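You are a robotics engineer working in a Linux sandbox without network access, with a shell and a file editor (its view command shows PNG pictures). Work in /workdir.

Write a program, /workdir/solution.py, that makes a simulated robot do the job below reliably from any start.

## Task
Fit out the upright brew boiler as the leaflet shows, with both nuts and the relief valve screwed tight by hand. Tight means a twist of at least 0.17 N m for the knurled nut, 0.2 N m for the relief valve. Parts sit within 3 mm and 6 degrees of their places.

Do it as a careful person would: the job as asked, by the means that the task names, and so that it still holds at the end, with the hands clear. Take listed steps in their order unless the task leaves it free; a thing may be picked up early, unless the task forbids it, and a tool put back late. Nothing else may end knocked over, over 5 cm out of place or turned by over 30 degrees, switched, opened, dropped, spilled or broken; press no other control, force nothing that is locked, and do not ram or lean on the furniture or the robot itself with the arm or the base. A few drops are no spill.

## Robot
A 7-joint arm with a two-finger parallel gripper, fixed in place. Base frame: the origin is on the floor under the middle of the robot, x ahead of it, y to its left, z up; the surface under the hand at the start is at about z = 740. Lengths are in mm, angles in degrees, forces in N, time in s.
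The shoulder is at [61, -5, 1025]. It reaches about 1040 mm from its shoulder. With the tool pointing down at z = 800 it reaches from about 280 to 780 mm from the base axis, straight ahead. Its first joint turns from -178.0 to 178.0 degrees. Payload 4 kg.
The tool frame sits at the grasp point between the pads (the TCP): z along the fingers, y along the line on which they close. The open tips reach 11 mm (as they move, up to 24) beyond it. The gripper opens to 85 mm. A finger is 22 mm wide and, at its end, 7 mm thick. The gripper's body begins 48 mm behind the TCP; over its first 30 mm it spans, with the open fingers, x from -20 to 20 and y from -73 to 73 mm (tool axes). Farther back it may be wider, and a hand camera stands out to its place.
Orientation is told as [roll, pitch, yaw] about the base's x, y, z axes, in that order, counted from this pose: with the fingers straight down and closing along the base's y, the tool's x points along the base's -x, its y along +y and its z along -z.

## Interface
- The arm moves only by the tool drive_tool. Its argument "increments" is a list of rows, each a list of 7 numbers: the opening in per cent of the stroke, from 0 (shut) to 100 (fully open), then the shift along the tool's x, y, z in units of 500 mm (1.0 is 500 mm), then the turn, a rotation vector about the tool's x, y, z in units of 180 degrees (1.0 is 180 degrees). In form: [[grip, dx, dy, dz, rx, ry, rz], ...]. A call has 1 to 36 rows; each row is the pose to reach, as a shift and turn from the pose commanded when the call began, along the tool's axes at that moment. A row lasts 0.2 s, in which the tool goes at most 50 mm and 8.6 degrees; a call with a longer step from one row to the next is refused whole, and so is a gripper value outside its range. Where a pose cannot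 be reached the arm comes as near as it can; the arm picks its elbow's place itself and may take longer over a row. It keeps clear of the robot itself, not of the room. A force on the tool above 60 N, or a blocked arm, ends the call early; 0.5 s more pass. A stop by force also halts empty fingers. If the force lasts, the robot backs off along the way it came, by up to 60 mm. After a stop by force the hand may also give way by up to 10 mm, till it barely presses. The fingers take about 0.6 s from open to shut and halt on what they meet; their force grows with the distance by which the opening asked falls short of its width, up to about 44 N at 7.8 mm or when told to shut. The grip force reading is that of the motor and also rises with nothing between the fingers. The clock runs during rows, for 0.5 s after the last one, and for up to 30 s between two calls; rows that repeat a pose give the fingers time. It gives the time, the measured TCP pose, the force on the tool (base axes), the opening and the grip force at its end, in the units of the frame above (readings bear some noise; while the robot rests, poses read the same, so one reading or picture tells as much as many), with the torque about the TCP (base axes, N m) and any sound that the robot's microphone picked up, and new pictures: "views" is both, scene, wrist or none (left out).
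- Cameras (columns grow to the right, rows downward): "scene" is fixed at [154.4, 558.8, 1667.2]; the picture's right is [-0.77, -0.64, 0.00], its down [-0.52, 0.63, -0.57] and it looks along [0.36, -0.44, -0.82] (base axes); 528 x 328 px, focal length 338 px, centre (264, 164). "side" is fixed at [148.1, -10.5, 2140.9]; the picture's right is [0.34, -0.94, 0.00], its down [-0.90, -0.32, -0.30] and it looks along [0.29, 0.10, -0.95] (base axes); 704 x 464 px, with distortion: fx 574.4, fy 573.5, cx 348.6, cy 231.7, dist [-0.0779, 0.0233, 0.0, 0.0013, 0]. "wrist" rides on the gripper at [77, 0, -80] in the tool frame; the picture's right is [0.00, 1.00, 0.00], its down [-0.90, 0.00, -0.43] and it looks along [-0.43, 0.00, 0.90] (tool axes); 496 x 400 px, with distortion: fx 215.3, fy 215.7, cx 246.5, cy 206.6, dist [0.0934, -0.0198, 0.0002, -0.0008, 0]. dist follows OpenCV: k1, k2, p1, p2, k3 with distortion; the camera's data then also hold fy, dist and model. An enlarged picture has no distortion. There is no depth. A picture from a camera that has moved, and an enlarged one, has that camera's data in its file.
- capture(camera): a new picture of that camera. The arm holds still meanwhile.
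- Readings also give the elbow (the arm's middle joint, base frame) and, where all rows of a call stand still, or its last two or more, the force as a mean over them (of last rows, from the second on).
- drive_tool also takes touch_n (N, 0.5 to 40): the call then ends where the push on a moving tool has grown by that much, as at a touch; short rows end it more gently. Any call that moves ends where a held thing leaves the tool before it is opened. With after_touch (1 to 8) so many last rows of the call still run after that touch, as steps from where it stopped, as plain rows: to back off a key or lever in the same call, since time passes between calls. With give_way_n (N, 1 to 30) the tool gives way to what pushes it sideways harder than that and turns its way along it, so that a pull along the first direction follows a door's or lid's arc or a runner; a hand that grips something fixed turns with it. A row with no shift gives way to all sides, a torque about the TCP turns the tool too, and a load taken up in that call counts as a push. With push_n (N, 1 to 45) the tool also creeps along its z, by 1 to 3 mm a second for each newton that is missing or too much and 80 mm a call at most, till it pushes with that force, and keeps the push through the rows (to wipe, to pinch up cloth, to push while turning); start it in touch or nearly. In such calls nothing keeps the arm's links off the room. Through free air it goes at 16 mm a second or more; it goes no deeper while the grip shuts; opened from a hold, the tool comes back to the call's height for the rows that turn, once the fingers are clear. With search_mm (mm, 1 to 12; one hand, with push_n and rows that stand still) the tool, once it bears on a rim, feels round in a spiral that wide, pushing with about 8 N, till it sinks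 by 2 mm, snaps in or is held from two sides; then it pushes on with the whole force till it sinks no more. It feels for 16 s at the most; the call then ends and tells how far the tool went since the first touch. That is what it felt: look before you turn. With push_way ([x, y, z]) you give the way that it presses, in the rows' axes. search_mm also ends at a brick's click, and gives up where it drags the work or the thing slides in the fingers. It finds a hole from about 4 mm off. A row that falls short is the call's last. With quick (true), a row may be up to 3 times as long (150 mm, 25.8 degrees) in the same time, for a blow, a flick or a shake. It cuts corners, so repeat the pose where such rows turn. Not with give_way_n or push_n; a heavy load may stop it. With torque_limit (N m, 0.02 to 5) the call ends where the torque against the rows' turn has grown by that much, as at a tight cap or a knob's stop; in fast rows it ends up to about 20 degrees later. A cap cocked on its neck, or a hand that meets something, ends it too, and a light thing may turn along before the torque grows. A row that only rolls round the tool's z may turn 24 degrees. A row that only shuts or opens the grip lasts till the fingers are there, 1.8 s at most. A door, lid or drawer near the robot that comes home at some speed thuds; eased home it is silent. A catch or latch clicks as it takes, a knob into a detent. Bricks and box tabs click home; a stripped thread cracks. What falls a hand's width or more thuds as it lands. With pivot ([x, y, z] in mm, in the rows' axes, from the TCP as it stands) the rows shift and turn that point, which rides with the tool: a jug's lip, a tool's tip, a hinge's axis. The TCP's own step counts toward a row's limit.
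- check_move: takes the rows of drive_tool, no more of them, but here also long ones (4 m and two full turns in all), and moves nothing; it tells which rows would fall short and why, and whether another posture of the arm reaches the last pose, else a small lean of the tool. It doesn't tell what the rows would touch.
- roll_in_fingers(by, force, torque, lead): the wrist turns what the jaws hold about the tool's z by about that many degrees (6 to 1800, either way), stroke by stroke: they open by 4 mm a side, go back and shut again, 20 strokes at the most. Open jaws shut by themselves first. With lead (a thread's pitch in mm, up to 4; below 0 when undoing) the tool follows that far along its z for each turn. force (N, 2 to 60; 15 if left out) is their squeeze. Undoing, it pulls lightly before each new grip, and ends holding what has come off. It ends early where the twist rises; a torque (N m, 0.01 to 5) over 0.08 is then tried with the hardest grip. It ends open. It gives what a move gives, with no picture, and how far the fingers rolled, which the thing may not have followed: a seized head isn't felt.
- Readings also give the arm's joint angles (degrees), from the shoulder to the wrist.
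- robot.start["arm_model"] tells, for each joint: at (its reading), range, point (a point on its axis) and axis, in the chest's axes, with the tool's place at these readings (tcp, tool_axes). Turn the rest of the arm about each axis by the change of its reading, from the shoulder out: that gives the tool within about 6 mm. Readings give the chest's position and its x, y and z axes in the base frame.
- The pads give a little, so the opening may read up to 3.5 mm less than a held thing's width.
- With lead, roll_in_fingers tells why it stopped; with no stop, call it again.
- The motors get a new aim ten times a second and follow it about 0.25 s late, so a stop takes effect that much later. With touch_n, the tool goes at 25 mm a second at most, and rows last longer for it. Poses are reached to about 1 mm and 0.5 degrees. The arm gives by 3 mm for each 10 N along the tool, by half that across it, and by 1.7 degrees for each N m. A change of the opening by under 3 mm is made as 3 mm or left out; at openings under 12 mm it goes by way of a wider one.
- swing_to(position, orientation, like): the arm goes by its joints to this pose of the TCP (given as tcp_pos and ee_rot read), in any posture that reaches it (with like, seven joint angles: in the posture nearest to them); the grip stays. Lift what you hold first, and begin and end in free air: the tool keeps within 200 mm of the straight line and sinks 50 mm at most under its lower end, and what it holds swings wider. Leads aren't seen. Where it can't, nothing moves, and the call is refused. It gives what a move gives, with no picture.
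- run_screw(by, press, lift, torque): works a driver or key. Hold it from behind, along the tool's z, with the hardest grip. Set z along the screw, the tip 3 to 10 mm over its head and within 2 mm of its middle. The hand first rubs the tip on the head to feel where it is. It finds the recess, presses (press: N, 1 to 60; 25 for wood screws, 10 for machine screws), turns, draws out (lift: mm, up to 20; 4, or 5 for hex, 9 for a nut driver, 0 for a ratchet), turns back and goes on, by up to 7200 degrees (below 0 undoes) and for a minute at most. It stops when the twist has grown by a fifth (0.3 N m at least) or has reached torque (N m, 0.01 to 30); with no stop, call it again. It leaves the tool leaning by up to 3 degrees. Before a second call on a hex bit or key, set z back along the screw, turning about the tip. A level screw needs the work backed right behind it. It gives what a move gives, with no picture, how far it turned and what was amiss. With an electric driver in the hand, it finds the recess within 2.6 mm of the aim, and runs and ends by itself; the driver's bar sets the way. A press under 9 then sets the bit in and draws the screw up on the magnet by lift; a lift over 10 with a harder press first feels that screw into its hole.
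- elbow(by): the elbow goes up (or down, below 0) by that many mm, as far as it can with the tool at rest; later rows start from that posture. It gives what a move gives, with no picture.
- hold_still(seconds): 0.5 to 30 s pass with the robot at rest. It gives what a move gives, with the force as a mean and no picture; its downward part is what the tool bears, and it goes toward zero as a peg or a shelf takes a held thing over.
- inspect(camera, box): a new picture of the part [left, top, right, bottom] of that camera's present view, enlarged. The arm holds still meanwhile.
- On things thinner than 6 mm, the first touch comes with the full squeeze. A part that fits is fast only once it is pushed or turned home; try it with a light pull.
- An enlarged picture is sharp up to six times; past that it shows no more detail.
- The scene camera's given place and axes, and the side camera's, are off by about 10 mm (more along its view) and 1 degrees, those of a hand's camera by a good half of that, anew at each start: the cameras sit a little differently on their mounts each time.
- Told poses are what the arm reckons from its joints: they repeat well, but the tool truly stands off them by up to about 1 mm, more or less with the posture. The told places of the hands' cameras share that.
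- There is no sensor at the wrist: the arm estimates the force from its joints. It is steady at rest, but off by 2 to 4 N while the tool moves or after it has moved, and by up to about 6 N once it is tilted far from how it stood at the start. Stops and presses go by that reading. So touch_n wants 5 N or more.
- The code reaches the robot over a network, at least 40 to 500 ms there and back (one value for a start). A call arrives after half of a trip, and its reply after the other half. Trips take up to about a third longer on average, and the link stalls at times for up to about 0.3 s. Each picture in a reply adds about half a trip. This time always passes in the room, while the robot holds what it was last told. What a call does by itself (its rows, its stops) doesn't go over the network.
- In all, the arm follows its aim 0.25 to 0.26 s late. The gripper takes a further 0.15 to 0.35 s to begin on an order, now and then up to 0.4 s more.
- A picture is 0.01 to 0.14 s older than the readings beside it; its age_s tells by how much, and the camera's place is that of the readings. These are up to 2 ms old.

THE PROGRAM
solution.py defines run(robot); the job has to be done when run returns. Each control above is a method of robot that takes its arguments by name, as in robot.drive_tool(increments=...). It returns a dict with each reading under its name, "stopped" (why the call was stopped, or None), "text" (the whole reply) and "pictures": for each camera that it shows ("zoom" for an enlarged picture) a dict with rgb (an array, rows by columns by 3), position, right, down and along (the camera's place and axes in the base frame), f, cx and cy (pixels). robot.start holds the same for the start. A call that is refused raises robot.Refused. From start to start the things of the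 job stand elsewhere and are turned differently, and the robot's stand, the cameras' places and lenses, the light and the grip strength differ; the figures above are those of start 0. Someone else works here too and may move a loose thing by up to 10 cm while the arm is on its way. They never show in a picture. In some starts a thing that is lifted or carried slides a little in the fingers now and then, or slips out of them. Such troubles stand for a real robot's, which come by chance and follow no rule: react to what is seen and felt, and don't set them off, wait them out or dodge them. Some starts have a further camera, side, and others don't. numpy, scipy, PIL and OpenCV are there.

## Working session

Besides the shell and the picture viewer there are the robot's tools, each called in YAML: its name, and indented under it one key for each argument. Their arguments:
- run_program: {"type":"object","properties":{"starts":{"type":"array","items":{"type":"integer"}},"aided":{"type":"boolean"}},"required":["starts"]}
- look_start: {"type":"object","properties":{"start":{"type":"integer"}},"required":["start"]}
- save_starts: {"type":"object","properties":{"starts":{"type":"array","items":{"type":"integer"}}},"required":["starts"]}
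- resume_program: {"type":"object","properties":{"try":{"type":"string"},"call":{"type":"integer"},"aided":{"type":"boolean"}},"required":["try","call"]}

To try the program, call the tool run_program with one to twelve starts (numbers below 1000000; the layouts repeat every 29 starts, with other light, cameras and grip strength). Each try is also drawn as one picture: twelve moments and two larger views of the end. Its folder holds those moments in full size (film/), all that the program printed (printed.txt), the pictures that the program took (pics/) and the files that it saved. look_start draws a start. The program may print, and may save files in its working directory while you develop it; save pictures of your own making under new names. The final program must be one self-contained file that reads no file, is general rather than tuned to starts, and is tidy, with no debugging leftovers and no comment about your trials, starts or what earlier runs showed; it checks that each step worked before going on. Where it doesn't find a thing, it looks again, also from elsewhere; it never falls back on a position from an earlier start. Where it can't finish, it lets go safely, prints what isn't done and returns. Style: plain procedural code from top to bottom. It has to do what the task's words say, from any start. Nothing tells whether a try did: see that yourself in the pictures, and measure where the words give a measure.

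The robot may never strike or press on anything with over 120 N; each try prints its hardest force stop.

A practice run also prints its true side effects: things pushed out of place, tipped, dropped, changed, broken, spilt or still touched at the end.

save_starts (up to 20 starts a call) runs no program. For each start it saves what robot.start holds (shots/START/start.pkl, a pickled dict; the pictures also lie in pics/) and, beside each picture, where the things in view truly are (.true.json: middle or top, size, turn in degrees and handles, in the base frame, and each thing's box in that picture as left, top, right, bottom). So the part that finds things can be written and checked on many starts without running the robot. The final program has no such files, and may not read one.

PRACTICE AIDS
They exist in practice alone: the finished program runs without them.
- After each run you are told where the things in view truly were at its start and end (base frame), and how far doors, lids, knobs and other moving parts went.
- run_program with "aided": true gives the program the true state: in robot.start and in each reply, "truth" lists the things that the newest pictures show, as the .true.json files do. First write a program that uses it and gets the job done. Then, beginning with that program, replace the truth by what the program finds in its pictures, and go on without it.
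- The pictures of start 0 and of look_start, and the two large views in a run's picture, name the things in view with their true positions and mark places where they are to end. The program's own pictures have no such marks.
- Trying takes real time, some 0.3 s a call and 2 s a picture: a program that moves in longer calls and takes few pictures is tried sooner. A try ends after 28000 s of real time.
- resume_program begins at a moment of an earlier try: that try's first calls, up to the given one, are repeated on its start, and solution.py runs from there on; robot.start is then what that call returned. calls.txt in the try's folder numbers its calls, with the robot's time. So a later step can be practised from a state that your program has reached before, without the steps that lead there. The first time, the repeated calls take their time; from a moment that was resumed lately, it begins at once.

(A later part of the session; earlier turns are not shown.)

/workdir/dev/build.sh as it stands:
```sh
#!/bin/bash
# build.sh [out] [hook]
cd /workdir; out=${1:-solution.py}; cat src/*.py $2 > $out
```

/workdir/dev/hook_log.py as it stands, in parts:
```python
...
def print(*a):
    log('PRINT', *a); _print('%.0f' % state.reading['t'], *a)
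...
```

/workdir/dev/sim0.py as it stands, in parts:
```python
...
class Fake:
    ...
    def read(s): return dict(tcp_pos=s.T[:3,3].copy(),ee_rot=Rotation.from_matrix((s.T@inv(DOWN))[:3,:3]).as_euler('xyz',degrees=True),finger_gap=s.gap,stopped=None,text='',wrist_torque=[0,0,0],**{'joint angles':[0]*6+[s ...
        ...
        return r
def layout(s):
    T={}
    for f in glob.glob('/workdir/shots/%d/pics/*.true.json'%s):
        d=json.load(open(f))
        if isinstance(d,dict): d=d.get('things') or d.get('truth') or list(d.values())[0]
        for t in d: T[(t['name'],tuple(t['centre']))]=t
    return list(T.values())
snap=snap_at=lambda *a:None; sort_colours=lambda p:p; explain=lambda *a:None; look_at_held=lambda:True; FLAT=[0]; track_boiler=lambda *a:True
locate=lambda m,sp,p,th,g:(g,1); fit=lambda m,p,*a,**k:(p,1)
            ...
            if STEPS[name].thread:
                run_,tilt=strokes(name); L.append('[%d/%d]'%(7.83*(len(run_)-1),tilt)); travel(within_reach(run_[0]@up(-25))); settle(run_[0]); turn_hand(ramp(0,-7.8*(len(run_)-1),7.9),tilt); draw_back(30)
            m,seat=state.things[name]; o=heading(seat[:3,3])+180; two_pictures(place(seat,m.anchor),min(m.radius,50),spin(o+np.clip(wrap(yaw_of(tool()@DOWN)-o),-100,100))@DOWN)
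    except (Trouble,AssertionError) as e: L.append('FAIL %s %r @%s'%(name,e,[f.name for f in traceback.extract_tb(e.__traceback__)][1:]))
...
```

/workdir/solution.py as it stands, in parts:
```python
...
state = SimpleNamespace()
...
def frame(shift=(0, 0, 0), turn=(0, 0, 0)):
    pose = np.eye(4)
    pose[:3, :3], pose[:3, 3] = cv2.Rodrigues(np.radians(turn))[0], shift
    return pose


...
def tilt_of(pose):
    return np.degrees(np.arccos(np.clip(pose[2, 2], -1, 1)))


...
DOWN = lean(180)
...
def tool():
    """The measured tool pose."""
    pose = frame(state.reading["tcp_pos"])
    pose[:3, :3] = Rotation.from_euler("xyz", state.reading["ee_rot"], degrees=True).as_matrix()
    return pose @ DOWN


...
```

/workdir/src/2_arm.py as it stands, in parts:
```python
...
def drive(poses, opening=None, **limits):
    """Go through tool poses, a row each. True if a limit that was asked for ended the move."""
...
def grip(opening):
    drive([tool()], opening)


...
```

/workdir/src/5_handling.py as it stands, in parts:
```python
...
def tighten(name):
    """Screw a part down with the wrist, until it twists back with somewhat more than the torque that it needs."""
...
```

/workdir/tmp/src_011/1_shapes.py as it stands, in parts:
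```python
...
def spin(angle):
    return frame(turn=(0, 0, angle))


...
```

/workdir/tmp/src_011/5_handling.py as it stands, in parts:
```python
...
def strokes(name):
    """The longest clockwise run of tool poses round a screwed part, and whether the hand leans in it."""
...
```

```bash
cd /workdir && python3 - <<'EOF'
s=open('dev/sim0.py').read()
a=s.index("                run_,tilt=strokes(name)"); b=s.index("            m,seat=state.things[name]")
s=s[:a]+"                R.width=STEPS[name].thread.width; R.calls=0; tighten(name); R.width=0\n"+s[b:]
s=s.replace("def layout(s):","""    def roll_in_fingers(s,**k):
        s.calls+=1; a=180 if s.calls<2 else 110; s.T=s.T@frame((0,0,3),(0,0,a)); s.q7-=a; assert abs(s.q7)<150,s.q7; s.gap=s.width+11; r=s.read()
        if s.calls==2: r['stopped']='asked'; L.append('[%.1f]'%tilt_of(s.T@DOWN))
        return r
def layout(s):""")
s=s.replace("snap=snap_at=lambda *a:None;","snap=snap_at=lambda *a:SimpleNamespace(gap=55,tool=tool());")
open('dev/sim0.py','w').write(s)
EOF
(python3 dev/sim0.py "range(0,10)" > tmp/a.txt 2>&1 & python3 dev/sim0.py "range(10,20)" > tmp/b.txt 2>&1; wait); cat tmp/a.txt tmp/b.txt; dev/build.sh solution.py dev/hook_log.py
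```

```text
0 320s cpu 15 gask(a0 s0) elem(a0 s0) nut(a0 s0) [0.0] nut(a0 s0) [0.0] prob(a0 s0) wash(a0 s0) valv(a90 s15) valv(a75 s18) valv(a12 s12) [0.0]
1 295s cpu 5 gask(a6 s6) elem(a0 s0) nut(a0 s0) [0.0] nut(a0 s0) [0.0] prob(a0 s0) wash(a0 s0) valv(a60 s33) valv(a0 s0) [0.0]
2 301s cpu 5 gask(a0 s0) elem(a0 s0) nut(a0 s0) [0.0] nut(a0 s0) [0.0] prob(a0 s0) wash(a0 s0) valv(a60 s33) valv(a0 s0) [0.0]
3 322s cpu 13 gask(a18 s18) elem(a0 s0) nut(a0 s0) [0.0] nut(a0 s0) [0.0] prob(a0 s0) wash(a6 s6) valv(a90 s3) valv(a60 s33) valv(a0 s0) [0.0]
4 300s cpu 4 gask(a18 s18) elem(a0 s0) nut(a0 s0) [0.0] nut(a0 s0) [0.0] prob(a0 s0) wash(a6 s6) valv(a60 s14) valv(a0 s0) [0.0]
5 305s cpu 6 gask(a0 s0) elem(a0 s0) nut(a12 s12) [0.0] nut(a0 s0) [0.0] prob(a6 s6) wash(a0 s0) valv(a60 s33) valv(a18 s18) [0.0]
6 296s cpu 5 gask(a0 s0) elem(a0 s0) nut(a0 s0) [0.0] nut(a0 s0) [0.0] prob(a12 s12) wash(a6 s6) valv(a75 s15) valv(a6 s6) [0.0]
7 285s cpu 5 gask(a0 s0) elem(a0 s0) nut(a0 s0) [0.0] nut(a0 s0) [0.0] prob(a0 s0) wash(a0 s0) valv(a45 s33) valv(a0 s0) [0.0]
8 301s cpu 7 gask(a0 s0) elem(a0 s0) nut(a28 s5) [0.0] nut(a0 s0) [0.0] prob(a0 s0) wash(a0 s0) valv(a60 s33) valv(a0 s0) [0.0]
9 360s cpu 21 gask(a12 s12) elem(a62 s23) elem(a75 s8) elem(a12 s12) nut(a6 s6) [0.0] nut(a0 s0) [0.0] prob(a0 s0) wash(a0 s0) valv(a75 s18) valv(a0 s0) [0.0]
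10 336s cpu 6 gask(a18 s18) elem(a75 s12) elem(a0 s0) nut(a0 s0) [0.0] nut(a0 s0) [0.0] prob(a0 s0) wash(a0 s0) valv(a60 s33) valv(a12 s12) [0.0]
11 307s cpu 5 gask(a0 s0) elem(a0 s0) nut(a0 s0) [0.0] nut(a0 s28) [0.0] prob(a0 s0) wash(a12 s12) valv(a60 s33) valv(a18 s18) [5.0]
12 318s cpu 12 gask(a0 s0) elem(a0 s0) nut(a0 s0) [0.0] nut(a0 s0) [0.0] prob(a0 s0) wash(a0 s0) valv(a90 s3) valv(a60 s33) valv(a0 s0) [0.0]
13 287s cpu 5 gask(a0 s0) elem(a12 s12) nut(a0 s0) [0.0] nut(a0 s0) [0.0] prob(a0 s0) wash(a0 s0) valv(a60 s33) valv(a0 s0) [0.0]
14 297s cpu 7 gask(a0 s0) elem(a0 s0) nut(a0 s0) [0.0] nut(a28 s9) [0.0] prob(a0 s0) wash(a0 s0) valv(a75 s18) valv(a6 s6) [0.0]
15 324s cpu 11 gask(a0 s0) elem(a18 s18) nut(a0 s0) [0.0] nut(a28 s9) [0.0] prob(a0 s0) wash(a0 s0) valv(a105 s12) valv(a75 s18) valv(a0 s0) [0.0]
16 297s cpu 5 gask(a0 s0) elem(a0 s0) nut(a0 s0) [0.0] nut(a0 s0) [0.0] prob(a0 s0) wash(a0 s0) valv(a60 s16) valv(a0 s0) [0.0]
17 298s cpu 4 gask(a0 s0) elem(a0 s0) nut(a0 s0) [0.0] nut(a0 s0) [0.0] prob(a0 s0) wash(a0 s0) valv(a60 s33) valv(a0 s0) [0.0]
18 306s cpu 6 gask(a0 s0) elem(a0 s0) nut(a0 s0) [0.0] nut(a0 s0) [0.0] prob(a0 s0) wash(a0 s0) valv(a75 s18) valv(a0 s0) [0.0]
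19 296s cpu 6 gask(a12 s12) elem(a6 s6) nut(a6 s6) [0.0] nut(a0 s0) [0.0] prob(a6 s6) wash(a12 s12) valv(a75 s18) valv(a18 s18) [4.2]
```

run_program:
  starts: [11,15,19,0,9,6]
  aided: true

```text
start 11: the program ran to its end; ended at 1383 s after 494 calls; force stops 0; side effects: none; picture: runs/015_start11/film.png
truly, at the start (base frame, mm): upright brew boiler middle [734.0, 93.0, 816.0], turned 11.0 degrees; flange gasket middle [631.0, 360.0, 757.0], turned -100.0 degrees; coiled heating element middle [552.0, 37.0, 790.0], turned 44.0 degrees; thermostat probe middle [729.0, -91.0, 787.0], turned -100.0 degrees; copper washer middle [613.0, 277.0, 757.0], turned -100.0 degrees; knurled nut middle [505.0, 382.0, 754.0], turned -94.0 degrees; knurled nut middle [547.0, 236.0, 751.0], turned 135.0 degrees; relief valve middle [537.0, -107.0, 752.0], turned -38.0 degrees; kitting board middle [676.0, -133.0, 790.0], turned -100.0 degrees
truly, at the end (base frame, mm): upright brew boiler middle [733.0, 93.0, 816.0], turned 11.0 degrees; flange gasket middle [712.0, 89.0, 867.0], turned 11.0 degrees; coiled heating element middle [712.0, 89.0, 833.0], turned -169.0 degrees; thermostat probe middle [713.0, 89.0, 869.0], turned -44.0 degrees; copper washer middle [773.0, 101.0, 869.0], turned 164.0 degrees; knurled nut middle [719.0, 54.0, 884.0], turned -45.0 degrees; knurled nut middle [705.0, 124.0, 884.0], turned -65.0 degrees; relief valve middle [774.0, 101.0, 895.0], turned 68.0 degrees; kitting board middle [676.0, -133.0, 790.0], turned -100.0 degrees; leaflet middle [992.0, 65.0, 873.0], turned -86.0 degrees; kitting board middle [580.0, 323.0, 748.0], turned -100.0 degrees
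279 Trouble with the first nut: a move was refused: row 1 steps farther than a row can; nothing moved.
406 Trouble with the first nut: a move was refused: row 1 steps farther than a row can; nothing moved.
599 Trouble with the second nut: the second nut is no longer where it was.
842 Trouble with the second nut: a move was refused: row 1 steps farther than a row can; nothing moved.
970 Trouble with the second nut: a move was refused: row 1 steps farther than a row can; nothing moved.
1275 Trouble with the relief valve: a move was refused: row 1 steps farther than a row can; nothing moved.
1383 The boiler is fitted out.

start 15: the program ran to its end; ended at 477 s after 188 calls; force stops 0; side effects: none; picture: runs/015_start15/film.png
truly, at the start (base frame, mm): upright brew boiler middle [563.0, 42.0, 816.0], turned -50.0 degrees; flange gasket middle [619.0, 322.0, 757.0], turned -92.0 degrees; coiled heating element middle [769.0, -274.0, 790.0], turned -82.0 degrees; thermostat probe middle [684.0, -165.0, 787.0], turned -87.0 degrees; copper washer middle [613.0, 237.0, 757.0], turned -92.0 degrees; knurled nut middle [426.0, 338.0, 746.0], turned 103.0 degrees; knurled nut middle [473.0, 261.0, 752.0], turned 47.0 degrees; relief valve middle [641.0, -161.0, 760.0], turned -110.0 degrees; kitting board middle [574.0, 279.0, 748.0], turned -92.0 degrees
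truly, at the end (base frame, mm): upright brew boiler middle [563.0, 42.0, 816.0], turned -50.0 degrees; flange gasket middle [548.0, 59.0, 867.0], turned -50.0 degrees; coiled heating element middle [548.0, 59.0, 833.0], turned -50.0 degrees; thermostat probe middle [684.0, -165.0, 787.0], turned -87.0 degrees; copper washer middle [613.0, 237.0, 757.0], turned -92.0 degrees; knurled nut middle [576.0, 82.0, 887.0], turned 131.0 degrees; knurled nut middle [521.0, 35.0, 887.0], turned -110.0 degrees; relief valve middle [641.0, -161.0, 760.0], turned -110.0 degrees; kitting board middle [642.0, -218.0, 790.0], turned -87.0 degrees; kitting board middle [574.0, 279.0, 748.0], turned -92.0 degrees; leaflet middle [866.0, 82.0, 873.0], turned -89.0 degrees
268 Trouble with the first nut: a pose was out of reach.
271 Trouble with the first nut: a pose was out of reach.
274 Trouble with the first nut: a pose was out of reach.
277 Trouble with the first nut: a pose was out of reach.
280 Trouble with the first nut: a pose was out of reach.
282 Trouble with the first nut: a pose was out of reach.
300 Trouble with the second nut: a pose was out of reach.
447 Trouble with the second nut: a pose was out of reach.
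450 Trouble with the second nut: a pose was out of reach.
453 Trouble with the second nut: a pose was out of reach.
455 Trouble with the second nut: a pose was out of reach.
458 Trouble with the second nut: a pose was out of reach.
459 Trouble with the thermostat probe: a pose was out of reach.
462 Trouble with the thermostat probe: a pose was out of reach.
464 Trouble with the thermostat probe: a pose was out of reach.
466 Trouble with the thermostat probe: a pose was out of reach.
468 Trouble with the thermostat probe: a pose was out of reach.
471 Trouble with the thermostat probe: a pose was out of reach.
473 Trouble in clearing the hand: a pose was out of reach.
475 Trouble in clearing the hand: a pose was out of reach.
477 Trouble in clearing the hand: a pose was out of reach.
477 Not done: first nut, second nut, thermostat probe, copper washer, relief valve.

start 19: the program ran to its end; ended at 1356 s after 416 calls; force stops 0; side effects: none; picture: runs/015_start19/film.png
truly, at the start (base frame, mm): upright brew boiler middle [734.0, 108.0, 816.0], turned -23.0 degrees; flange gasket middle [704.0, 355.0, 757.0], turned -90.0 degrees; coiled heating element middle [557.0, 19.0, 790.0], turned 160.0 degrees; thermostat probe middle [748.0, -204.0, 787.0], turned -126.0 degrees; copper washer middle [701.0, 270.0, 757.0], turned -90.0 degrees; knurled nut middle [567.0, 439.0, 746.0], turned -14.0 degrees; knurled nut middle [481.0, 284.0, 746.0], turned -128.0 degrees; relief valve middle [634.0, -147.0, 760.0], turned -24.0 degrees; kitting board middle [660.0, 310.0, 748.0], turned -90.0 degrees
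truly, at the end (base frame, mm): upright brew boiler middle [734.0, 106.0, 816.0], turned -23.0 degrees; flange gasket middle [713.0, 115.0, 867.0], turned -23.0 degrees; coiled heating element middle [714.0, 115.0, 833.0], turned -23.0 degrees; thermostat probe middle [714.0, 115.0, 869.0], turned -141.0 degrees; copper washer middle [772.0, 90.0, 869.0], turned 144.0 degrees; knurled nut middle [727.0, 148.0, 884.0], turned -51.0 degrees; knurled nut middle [699.0, 82.0, 884.0], turned -147.0 degrees; relief valve middle [771.0, 90.0, 895.0], turned 93.0 degrees; leaflet middle [975.0, 77.0, 873.0], turned -87.0 degrees; kitting board middle [660.0, 310.0, 748.0], turned -90.0 degrees
269 Trouble with the first nut: a move was refused: row 1 steps farther than a row can; nothing moved.
395 Trouble with the first nut: a move was refused: row 1 steps farther than a row can; nothing moved.
629 Trouble with the second nut: a move was refused: row 1 steps farther than a row can; nothing moved.
754 Trouble with the second nut: a move was refused: row 1 steps farther than a row can; nothing moved.
1060 Trouble with the relief valve: a move was refused: row 1 steps farther than a row can; nothing moved.
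1176 Trouble with the relief valve: a move was refused: row 1 steps farther than a row can; nothing moved.
1356 The boiler is fitted out.

start 0: the program ran to its end; ended at 282 s after 131 calls; force stops 0; side effects: none; picture: runs/015_start0/film.png
truly, at the start (base frame, mm): upright brew boiler middle [588.0, 162.0, 816.0], turned 21.0 degrees; flange gasket middle [574.0, 465.0, 757.0], turned -77.0 degrees; coiled heating element middle [607.0, -189.0, 790.0], turned 31.0 degrees; thermostat probe middle [628.0, -14.0, 787.0], turned -86.0 degrees; copper washer middle [591.0, 382.0, 757.0], turned -77.0 degrees; knurled nut middle [351.0, 418.0, 746.0], turned 62.0 degrees; knurled nut middle [393.0, 314.0, 746.0], turned 101.0 degrees; relief valve middle [586.0, 0.0, 760.0], turned -164.0 degrees; kitting board middle [587.0, -67.0, 790.0], turned -86.0 degrees
truly, at the end (base frame, mm): upright brew boiler middle [588.0, 162.0, 816.0], turned 21.0 degrees; flange gasket middle [567.0, 154.0, 867.0], turned -159.0 degrees; coiled heating element middle [568.0, 154.0, 833.0], turned 21.0 degrees; thermostat probe middle [628.0, -14.0, 787.0], turned -86.0 degrees; copper washer middle [591.0, 382.0, 757.0], turned -77.0 degrees; knurled nut middle [351.0, 418.0, 746.0], turned 62.0 degrees; knurled nut middle [555.0, 188.0, 887.0], turned -165.0 degrees; relief valve middle [586.0, 0.0, 760.0], turned -164.0 degrees; kitting board middle [542.0, 411.0, 748.0], turned -77.0 degrees; leaflet middle [858.0, 161.0, 873.0], turned -89.0 degrees; kitting board middle [587.0, -67.0, 790.0], turned -86.0 degrees
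254 Trouble with the first nut: a pose was out of reach.
257 Trouble with the first nut: a pose was out of reach.
259 Trouble with the first nut: a pose was out of reach.
262 Trouble with the first nut: a pose was out of reach.
264 Trouble with the first nut: a pose was out of reach.
266 Trouble with the first nut: a pose was out of reach.
267 Trouble with the second nut: a pose was out of reach.
269 Trouble with the second nut: a pose was out of reach.
271 Trouble with the second nut: a pose was out of reach.
273 Trouble with the second nut: a pose was out of reach.
275 Trouble with the second nut: a pose was out of reach.
277 Trouble with the second nut: a pose was out of reach.
278 Trouble in clearing the hand: a pose was out of reach.
280 Trouble in clearing the hand: a pose was out of reach.
282 Trouble in clearing the hand: a pose was out of reach.
282 Not done: first nut, second nut, thermostat probe, copper washer, relief valve.

start 9: the program ran to its end; ended at 1372 s after 490 calls; force stops 0; side effects: none; picture: runs/015_start9/film.png
truly, at the start (base frame, mm): upright brew boiler middle [708.0, -25.0, 816.0], turned -98.0 degrees; flange gasket middle [740.0, 299.0, 757.0], turned -99.0 degrees; coiled heating element middle [735.0, -270.0, 762.0], turned -115.0 degrees; thermostat probe middle [622.0, -200.0, 787.0], turned -86.0 degrees; copper washer middle [725.0, 215.0, 757.0], turned -99.0 degrees; knurled nut middle [552.0, 265.0, 746.0], turned 28.0 degrees; knurled nut middle [625.0, 106.0, 746.0], turned 128.0 degrees; relief valve middle [583.0, -220.0, 760.0], turned 102.0 degrees; kitting board middle [581.0, -253.0, 790.0], turned -86.0 degrees
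truly, at the end (base frame, mm): upright brew boiler middle [708.0, -26.0, 816.0], turned -98.0 degrees; flange gasket middle [711.0, -4.0, 867.0], turned -98.0 degrees; coiled heating element middle [711.0, -4.0, 833.0], turned -98.0 degrees; thermostat probe middle [711.0, -5.0, 869.0], turned 82.0 degrees; copper washer middle [701.0, -67.0, 869.0], turned 173.0 degrees; knurled nut middle [746.0, -9.0, 884.0], turned 19.0 degrees; knurled nut middle [675.0, 1.0, 884.0], turned 101.0 degrees; relief valve middle [702.0, -66.0, 895.0], turned 22.0 degrees; kitting board middle [587.0, -264.0, 790.0], turned -85.0 degrees; leaflet middle [991.0, 49.0, 873.0], turned -85.0 degrees
319 Trouble with the first nut: a move was refused: row 1 steps farther than a row can; nothing moved.
447 Trouble with the first nut: a move was refused: row 1 steps farther than a row can; nothing moved.
647 Trouble with the second nut: a move was refused: row 1 steps farther than a row can; nothing moved.
774 Trouble with the second nut: a move was refused: row 1 steps farther than a row can; nothing moved.
966 Trouble with the relief valve: the fingers met something on the way to the relief valve.
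1027 Trouble with the relief valve: the fingers met something on the way to the relief valve.
1264 Trouble with the relief valve: a move was refused: row 1 steps farther than a row can; nothing moved.
1372 The boiler is fitted out.

start 6: the program ran to its end; ended at 266 s after 125 calls; force stops 0; side effects: none; picture: runs/015_start6/film.png
truly, at the start (base frame, mm): upright brew boiler middle [711.0, 19.0, 816.0], turned 2.0 degrees; flange gasket middle [616.0, 337.0, 757.0], turned -88.0 degrees; coiled heating element middle [541.0, 17.0, 790.0], turned 30.0 degrees; thermostat probe middle [778.0, -118.0, 787.0], turned -88.0 degrees; copper washer middle [616.0, 252.0, 757.0], turned -88.0 degrees; knurled nut middle [495.0, 295.0, 754.0], turned -177.0 degrees; knurled nut middle [609.0, 137.0, 746.0], turned -32.0 degrees; relief valve middle [737.0, -265.0, 757.0], turned 170.0 degrees; kitting board middle [574.0, 291.0, 748.0], turned -88.0 degrees
truly, at the end (base frame, mm): upright brew boiler middle [711.0, 19.0, 816.0], turned 2.0 degrees; flange gasket middle [689.0, 18.0, 867.0], turned -178.0 degrees; coiled heating element middle [689.0, 19.0, 833.0], turned 2.0 degrees; thermostat probe middle [778.0, -118.0, 787.0], turned -88.0 degrees; copper washer middle [616.0, 252.0, 757.0], turned -88.0 degrees; knurled nut middle [495.0, 295.0, 754.0], turned -177.0 degrees; knurled nut middle [688.0, 55.0, 887.0], turned 68.0 degrees; relief valve middle [737.0, -265.0, 757.0], turned 170.0 degrees; kitting board middle [574.0, 291.0, 748.0], turned -88.0 degrees; leaflet middle [977.0, 142.0, 873.0], turned -99.0 degrees
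236 Trouble with the first nut: a pose was out of reach.
239 Trouble with the first nut: a pose was out of reach.
241 Trouble with the first nut: a pose was out of reach.
243 Trouble with the first nut: a pose was out of reach.
246 Trouble with the first nut: a pose was out of reach.
248 Trouble with the first nut: a pose was out of reach.
250 Trouble with the second nut: a pose was out of reach.
253 Trouble with the second nut: a pose was out of reach.
255 Trouble with the second nut: a pose was out of reach.
257 Trouble with the second nut: a pose was out of reach.
259 Trouble with the second nut: a pose was out of reach.
261 Trouble with the second nut: a pose was out of reach.
263 Trouble in clearing the hand: a pose was out of reach.
264 Trouble in clearing the hand: a pose was out of reach.
266 Trouble in clearing the hand: a pose was out of reach.
266 Not done: first nut, second nut, thermostat probe, copper washer, relief valve.
```

```bash
cd /workdir && grep "inspect keys" runs/015_start0/log.txt; for s in 0 6 15 11 19 9; do echo == $s; grep -h -B2 -A1 "roll_in_fingers" runs/015_start$s/log.txt | sed -E "s/\. drive //; s/ T \[[^]]*\]//; s/\{'by.*lead': 1\}//; s/F \[[^]]*\]//" | grep -v "g=2[01].0\|^--" | cut -c1-230 | head -$([ $s = 11 -o $s = 19 ] && echo 30 || echo 7); done
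```

```text
  16.3 #4       inspect keys ['stopped', 'text', '1.43 times; it has an f, cx and cy of its own', 'truth', 'pictures']
== 0
 184.5 #101     n=3 g=33.0  -> [554.1, 187.0, 906.5] [0.1, 0.0, -69.2] gap 32.8  q [  4  40 -29  81  20  64  75]  
 186.9 #103     . roll_in_fingers  [554.3, 187.5, 905.1] [0.8, 0.0, 0.1] [46.0, 42.2, 46.3, 82.9, -32.3, 68.4, -175.1]  None 1010.0 6 
 252.2 #104     n=9 g=36.1  -> [554.1, 187.5, 905.3] [0.6, 0.2, -26.7] gap 36.1  q [  55   81  115   83  -84  116 -175]  ['out of reach, approached as far as the arm can: row 4 (row 4: joint 6, 7 at its end (1 is at the shoulder);
== 6
 167.2 #95     n=3 g=33.0  -> [687.6, 53.9, 906.7] [0.2, -0.2, -84.8] gap 32.8  q [ -1  52 -16  53  13  76  84]  
 169.5 #97     . roll_in_fingers  [688.2, 54.3, 904.4] [0.3, 0.7, 4.8] [18.6, 53.9, 36.6, 53.2, -29.4, 81.1, -164.8]  None 990.0 6 
 234.2 #98     n=9 g=37.6  -> [687.7, 54.0, 904.1] [-0.1, 0.5, -22.4] gap 37.6  q [  29   77  105   54  -88  110 -175]  ['out of reach, approached as far as the arm can: row 4 (row 4: joint 7 at its end (1 is at the shoulder); sho
== 15
 197.8 #101     n=2 g=33.0  -> [576.4, 82.4, 906.9] [0.1, -0.1, -80.8] gap 33.1  q [ -6  38 -25  82  17  63  77]  
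 200.7 #103     . roll_in_fingers  [576.8, 81.7, 903.9] [0.6, 0.1, -11.1] [35.3, 42.1, 47.7, 84.1, -32.9, 68.3, -173.8]  None 1010.0 6 
 266.2 #104     n=9 g=37.1  -> [576.8, 82.2, 904.1] [0.2, 0.2, -39.4] gap 37.1  q [  44   80  114   84  -82  115 -176]  ['out of reach, approached as far as the arm can: row 4 (row 4: joint 7 at its end (1 is at the shoulder); sho
 376.7 #160     n=3 g=33.0  -> [521.1, 35.8, 906.4] [0.0, 0.0, -86.0] gap 33.1  q [-12  31 -24  95  15  57  77]  
 379.5 #162     . roll_in_fingers  [521.7, 35.0, 903.8] [0.6, 0.2, -25.9] [40.8, 39.7, 60.6, 97.3, -38.2, 66.1, -175.2]  None 1020.0 6 
 445.0 #163     n=9 g=37.1  -> [520.6, 34.2, 903.3] [0.3, 0.3, -54.8] gap 37.1  q [  43   82  119   98  -78  117 -176]  ['out of reach, approached as far as the arm can: row 5 (row 5: joint 6, 7 at its end (1 is at the shoulder); 
== 11
 211.0 #97     n=3 g=33.0  -> [705.4, 124.2, 906.5] [-0.4, 0.1, -78.9] gap 33.1  q [  8  56 -10  42   8  82  87]  
 214.0 #99     . roll_in_fingers  [705.9, 124.2, 904.1] [-0.2, -0.5, 20.5] [21.4, 56.6, 31.9, 45.4, -26.3, 82.7, -158.6]  None 980.0 6 
 279.3 #99   PRINT Trouble with the first nut: a move was refused: row 1 steps farther than a row can; nothing moved.
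 339.5 #126     n=3 g=33.0  -> [705.1, 123.3, 907.0] [0.2, 0.3, -79.0] gap 32.9  q [  0  59 -36  43  31  84  78]  
 342.3 #128     . roll_in_fingers  [705.0, 123.8, 904.7] [-0.6, -0.5, 29.9] [19.4, 55.4, 24.8, 45.9, -20.2, 81.0, -151.8]  None 970.0 6 
 406.5 #128   PRINT Trouble with the first nut: a move was refused: row 1 steps farther than a row can; nothing moved.
 465.7 #155     n=3 g=33.0  -> [704.8, 123.5, 907.0] [0.2, -0.2, -79.2] gap 33.1  q [ -1  60 -39  43  34  85  76]  
 468.7 #157     . roll_in_fingers  [705.1, 123.8, 906.1] [0.1, 0.1, 131.3] [8.3, 55.8, -7.8, 43.1, 6.6, 81.4, -62.4]  the twist at the wrist rose to the torque asked for 190.0 3 
 486.4 #158     n=2 g=37.2  -> [704.5, 124.4, 936.3] [0.0, 0.1, 131.3] gap 37.2  q [  9  55  -8  39   6  86 -62]  
 775.0 #295     n=3 g=33.0  -> [718.8, 52.7, 907.0] [-0.1, 0.1, -85.6] gap 33.6  q [ -8  62 -44  40  37  87  75]  
 778.0 #297     . roll_in_fingers  [718.7, 53.2, 904.7] [0.5, -0.4, 24.7] [12.0, 56.6, 24.0, 43.1, -20.6, 83.0, -150.9]  None 970.0 6 
 842.2 #297   PRINT Trouble with the second nut: a move was refused: row 1 steps farther than a row can; nothing moved.
 902.6 #326     n=2 g=33.0  -> [719.0, 53.9, 907.3] [-0.1, 0.1, -85.8] gap 33.1  q [ -6  61 -38  40  32  86  77]  
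 905.2 #328     . roll_in_fingers  [718.9, 53.9, 905.8] [-0.6, -0.5, 24.1] [12.7, 56.1, 24.3, 44.1, -19.8, 82.0, -151.9]  None 970.0 6 
 970.1 #328   PRINT Trouble with the second nut: a move was refused: row 1 steps farther than a row can; nothing moved.
1030.9 #356     n=2 g=33.0  -> [719.1, 54.7, 906.5] [-0.1, 0.1, -85.2] gap 32.4  q [ -6  61 -38  40  32  86  77]  
1033.7 #358     . roll_in_fingers  [718.9, 53.9, 906.4] [0.1, 0.0, 108.1] [3.4, 56.4, -3.8, 41.4, 3.2, 82.3, -77.8]  the twist at the wrist rose to the torque asked for 214.0 3 
1051.6 #359     n=2 g=37.6  -> [718.5, 53.8, 936.7] [0.0, 0.0, 108.2] gap 37.6  q [  4  56  -4  37   3  87 -78]  
1207.9 #451     n=3 g=32.0  -> [772.5, 100.0, 929.7] [5.0, 0.1, -82.2] gap 30.8  q [  4  66 -31  19  29  92  84]  
1210.9 #453     . roll_in_fingers  [771.8, 100.5, 930.0] [-2.4, -4.1, 37.7] [9.1, 64.8, 7.9, 18.8, -7.3, 91.9, -148.9]  None 960.0 6 
1274.9 #453   PRINT Trouble with the relief valve: a move was refused: row 1 steps farther than a row can; nothing moved.
1329.7 #480     n=3 g=32.0  -> [771.9, 101.1, 928.7] [5.1, -0.2, -82.0] gap 32.9  q [  3  67 -40  20  38  92  83]  
1332.3 #482     . roll_in_fingers  [772.3, 100.0, 927.4] [3.5, 3.8, -128.9] [4.8, 65.1, -20.1, 20.7, 18.5, 90.2, 39.3]  the twist at the wrist rose to the torque asked for 459.0 5 
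1373.5 #483     n=2 g=34.8  -> [764.5, 99.9, 957.1] [3.5, 3.8, -128.8] gap 34.8  q [  5  63 -20  19  18  94  40]  
== 19
 202.0 #100     n=3 g=33.0  -> [727.2, 148.5, 906.5] [-0.2, -0.1, -77.4] gap 32.9  q [12 62 -2 30  2 89 90]  
 205.0 #102     . roll_in_fingers  [727.9, 149.0, 904.3] [0.5, 0.1, 32.3] [17.7, 62.2, 23.5, 30.3, -21.0, 89.9, -153.8]  None 970.0 6 
 269.2 #102   PRINT Trouble with the first nut: a move was refused: row 1 steps farther than a row can; nothing moved.
 328.1 #129     n=3 g=33.0  -> [727.2, 147.7, 906.0] [-0.1, 0.0, -77.5] gap 32.9  q [  5  65 -38  29  34  91  80]  
 331.1 #131     . roll_in_fingers  [727.7, 149.1, 905.2] [0.0, 0.4, 32.6] [16.7, 62.2, 18.1, 29.7, -15.8, 89.8, -155.2]  None 970.0 6 
 395.1 #131   PRINT Trouble with the first nut: a move was refused: row 1 steps farther than a row can; nothing moved.
 453.7 #158     n=3 g=33.0  -> [726.8, 147.8, 906.9] [0.3, -0.1, -77.4] gap 32.5  q [  4  65 -40  31  36  91  79]  
 456.6 #160     . roll_in_fingers  [726.7, 148.6, 904.8] [0.2, -0.5, -158.5] [9.3, 62.8, -14.8, 29.1, 13.4, 89.4, 5.0]  the twist at the wrist rose to the torque asked for 416.0 9 
 520.1 #161     n=2 g=37.5  -> [726.8, 149.3, 934.0] [0.1, -0.5, -158.5] gap 37.5  q [ 10  63 -15  23  13  95   6]  
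 561.4 #187     n=3 g=33.0  -> [699.0, 81.1, 906.2] [0.0, 0.0, -82.9] gap 32.5  q [ -2  56 -27  48  22  80  80]  
 564.5 #189     . roll_in_fingers  [698.8, 82.0, 904.6] [0.2, -0.4, 17.2] [18.2, 54.3, 30.5, 50.1, -25.0, 80.4, -157.8]  None 980.0 6 
 629.1 #189   PRINT Trouble with the second nut: a move was refused: row 1 steps farther than a row can; nothing moved.
 687.2 #216     n=3 g=33.0  -> [698.3, 81.2, 906.4] [-0.2, 0.0, -83.1] gap 32.9  q [ -5  58 -37  47  30  83  76]  
 690.2 #218     . roll_in_fingers  [699.0, 81.8, 905.6] [0.3, 0.3, 16.7] [17.1, 54.6, 28.0, 48.6, -23.0, 81.5, -159.4]  None 980.0 6 
 754.4 #218   PRINT Trouble with the second nut: a move was refused: row 1 steps farther than a row can; nothing moved.
 812.4 #245     n=3 g=33.0  -> [697.5, 81.7, 906.4] [0.0, -0.3, -82.8] gap 32.9  q [ -6  58 -38  48  32  82  75]  
 815.5 #247     . roll_in_fingers  [698.9, 81.7, 906.6] [0.0, -0.2, 104.8] [7.0, 53.1, -0.2, 48.3, 0.0, 78.8, -82.4]  the twist at the wrist rose to the torque asked for 214.0 3 
 834.0 #248     n=3 g=36.3  -> [699.0, 81.4, 936.6] [0.1, -0.2, 104.8] gap 36.3  q [  7  52   0  44   0  83 -82]  
 993.9 #338     n=3 g=32.0  -> [769.6, 89.8, 928.9] [4.0, 0.0, -82.8] gap 31.3  q [  3  67 -34  18  32  94  84]  
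 996.9 #340     . roll_in_fingers  [770.9, 90.3, 927.1] [-1.7, -3.3, 36.6] [8.0, 66.0, 7.4, 16.4, -7.0, 93.9, -149.4]  None 960.0 6 
1059.7 #340   PRINT Trouble with the relief valve: a move was refused: row 1 steps farther than a row can; nothing moved.
1113.6 #368     n=2 g=32.0  -> [768.9, 89.6, 928.1] [4.3, -0.1, -83.2] gap 31.6  q [  2  67 -41  20  38  93  82]  
1116.4 #370     . roll_in_fingers  [773.5, 93.3, 928.4] [-1.2, -3.9, 25.5] [8.8, 66.7, 13.1, 14.8, -12.4, 94.8, -160.0]  None 660.0 7 
1175.9 #370   PRINT Trouble with the relief valve: a move was refused: row 1 steps farther than a row can; nothing moved.
1229.2 #397     n=3 g=32.0  -> [768.7, 89.7, 928.2] [4.0, -0.1, -82.7] gap 31.9  q [  2  68 -41  19  38  94  83]  
1232.2 #399     . roll_in_fingers  [770.9, 91.0, 929.0] [3.7, 1.3, -101.3] [5.7, 66.1, -11.2, 16.8, 10.4, 93.4, 69.7]  None 536.0 8 
1300.8 #400     n=9 g=36.0  -> [770.4, 90.9, 928.7] [4.0, 0.3, -83.0] gap 36.0  q [  5  66 -13  17  12  93  88]  
1303.3 #401     n=2 g=36.0  -> [769.0, 89.2, 928.6] [3.8, -0.2, -82.5] gap 36.0  q [  5  66 -13  18  12  93  88]  
1306.3 #403     . roll_in_fingers  [769.3, 90.2, 929.8] [-1.2, 4.3, 163.1] [7.3, 64.0, -0.6, 20.7, 1.2, 90.9, -24.4]  the twist at the wrist rose to the torque asked for 290.0 5 
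1346.3 #404     n=3 g=34.7  -> [760.8, 89.2, 959.9] [-1.2, 4.3, 163.1] gap 34.7  q [  7  62  -1  20   1  94 -24]  
== 9
 246.6 #117     n=3 g=33.0  -> [746.5, -8.9, 906.3] [-0.2, 0.0, -91.0] gap 32.5  q [ 0 62  6 28 -5 90 91]  
 253.9 #119     . roll_in_fingers  [747.4, -8.5, 904.1] [0.3, 0.0, 18.6] [4.7, 63.0, 25.7, 29.0, -23.0, 90.6, -154.0]  None 970.0 6 
 319.3 #119   PRINT Trouble with the first nut: a move was refused: row 1 steps farther than a row can; nothing moved.
 379.0 #146     n=3 g=33.0  -> [746.5, -8.3, 906.9] [-0.1, -0.4, -90.7] gap 32.8  q [ -7  65 -34  27  31  92  82]  
 382.6 #148     . roll_in_fingers  [746.7, -8.8, 903.6] [0.0, 0.3, 19.1] [3.0, 62.7, 17.2, 28.6, -15.1, 90.0, -155.8]  None 970.0 6 
 447.1 #148   PRINT Trouble with the first nut: a move was refused: row 1 steps farther than a row can; nothing moved.
 510.1 #177     n=2 g=33.0  -> [745.5, -7.8, 906.9] [0.1, 0.1, -90.6] gap 32.5  q [ -8  65 -38  28  34  91  81]  
```

```bash
cd /workdir && cat > dev/e1.py <<'EOF'

def run(robot):
    vars(state).update(robot=robot, reading=robot.start, opening=35, held=None, width=0, things={}, fitted={})
    def tr():
        r = robot.capture(camera='wrist')
        print('   truth', [(t['centre'], t.get('yaw')) for t in r.get('truth', []) if ('valve' in t['name'] or 'boiler' in t['name'])], [k for k in r][:12] if not state.width else '')
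        state.width = 1
    state.reading = robot.hold_still(seconds=0.5)
    drive([tool() @ spin(-a) for a in np.linspace(0, 240, 13)[1:]])
    tr()
    grip(0); print(state.reading['gripper_force'], state.reading['finger_gap'], state.reading['force'], state.reading['wrist_torque'])
    for q, by in ((0.26, 360), (0.07, 200), (0.15, 60), (0.2, 60), (0.23, 60), (0.26, 60), (0.3, 60), (0.35, 60)):
        r = robot.roll_in_fingers(by=by, force=15, torque=q, lead=1)
        state.reading = r
        print(q, r['t'], r['tcp_pos'], r['ee_rot'], r['fingers rolled'], r['strokes'], r['stopped'])
        tr()
EOF
cat src/1_shapes.py src/2_arm.py dev/e1.py > solution.py; sed -n 339,341p runs/015_start19/calls.txt
```

```text
339 996.9 s drive_tool
340 1059.7 s roll_in_fingers
341 1061.4 s drive_tool
```

resume_program:
  try: "015_start19"
  call: 340
  aided: true

```text
start 19: the program crashed; ended at 839 s after 2 calls; force stops 0; side effects: none; picture: runs/016_start19/film.png
truly, at the start (base frame, mm): upright brew boiler middle [734.0, 108.0, 816.0], turned -23.0 degrees; flange gasket middle [704.0, 355.0, 757.0], turned -90.0 degrees; coiled heating element middle [557.0, 19.0, 790.0], turned 160.0 degrees; thermostat probe middle [748.0, -204.0, 787.0], turned -126.0 degrees; copper washer middle [701.0, 270.0, 757.0], turned -90.0 degrees; knurled nut middle [567.0, 439.0, 746.0], turned -14.0 degrees; knurled nut middle [481.0, 284.0, 746.0], turned -128.0 degrees; relief valve middle [634.0, -147.0, 760.0], turned -24.0 degrees; kitting board middle [660.0, 310.0, 748.0], turned -90.0 degrees
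truly, at the end (base frame, mm): upright brew boiler middle [735.0, 113.0, 816.0], turned -27.0 degrees; flange gasket middle [716.0, 123.0, 867.0], turned -27.0 degrees; coiled heating element middle [716.0, 124.0, 833.0], turned -27.0 degrees; thermostat probe middle [748.0, -204.0, 787.0], turned -126.0 degrees; copper washer middle [701.0, 270.0, 757.0], turned -90.0 degrees; knurled nut middle [732.0, 155.0, 884.0], turned -55.0 degrees; knurled nut middle [481.0, 284.0, 746.0], turned -128.0 degrees; relief valve middle [634.0, -147.0, 760.0], turned -24.0 degrees
Traceback (most recent call last):
  File "solution.py", line 511, in run
    drive([tool() @ spin(-a) for a in np.linspace(0, 240, 13)[1:]])
    ~~~~~^^^^^^^^^^^^^^^^^^^^^^^^^^^^^^^^^^^^^^^^^^^^^^^^^^^^^^^^^^
  File "solution.py", line 383, in drive
    raise Trouble(stopped or "a pose was out of reach")
<run_path>.Trouble: a pose was out of reach
```

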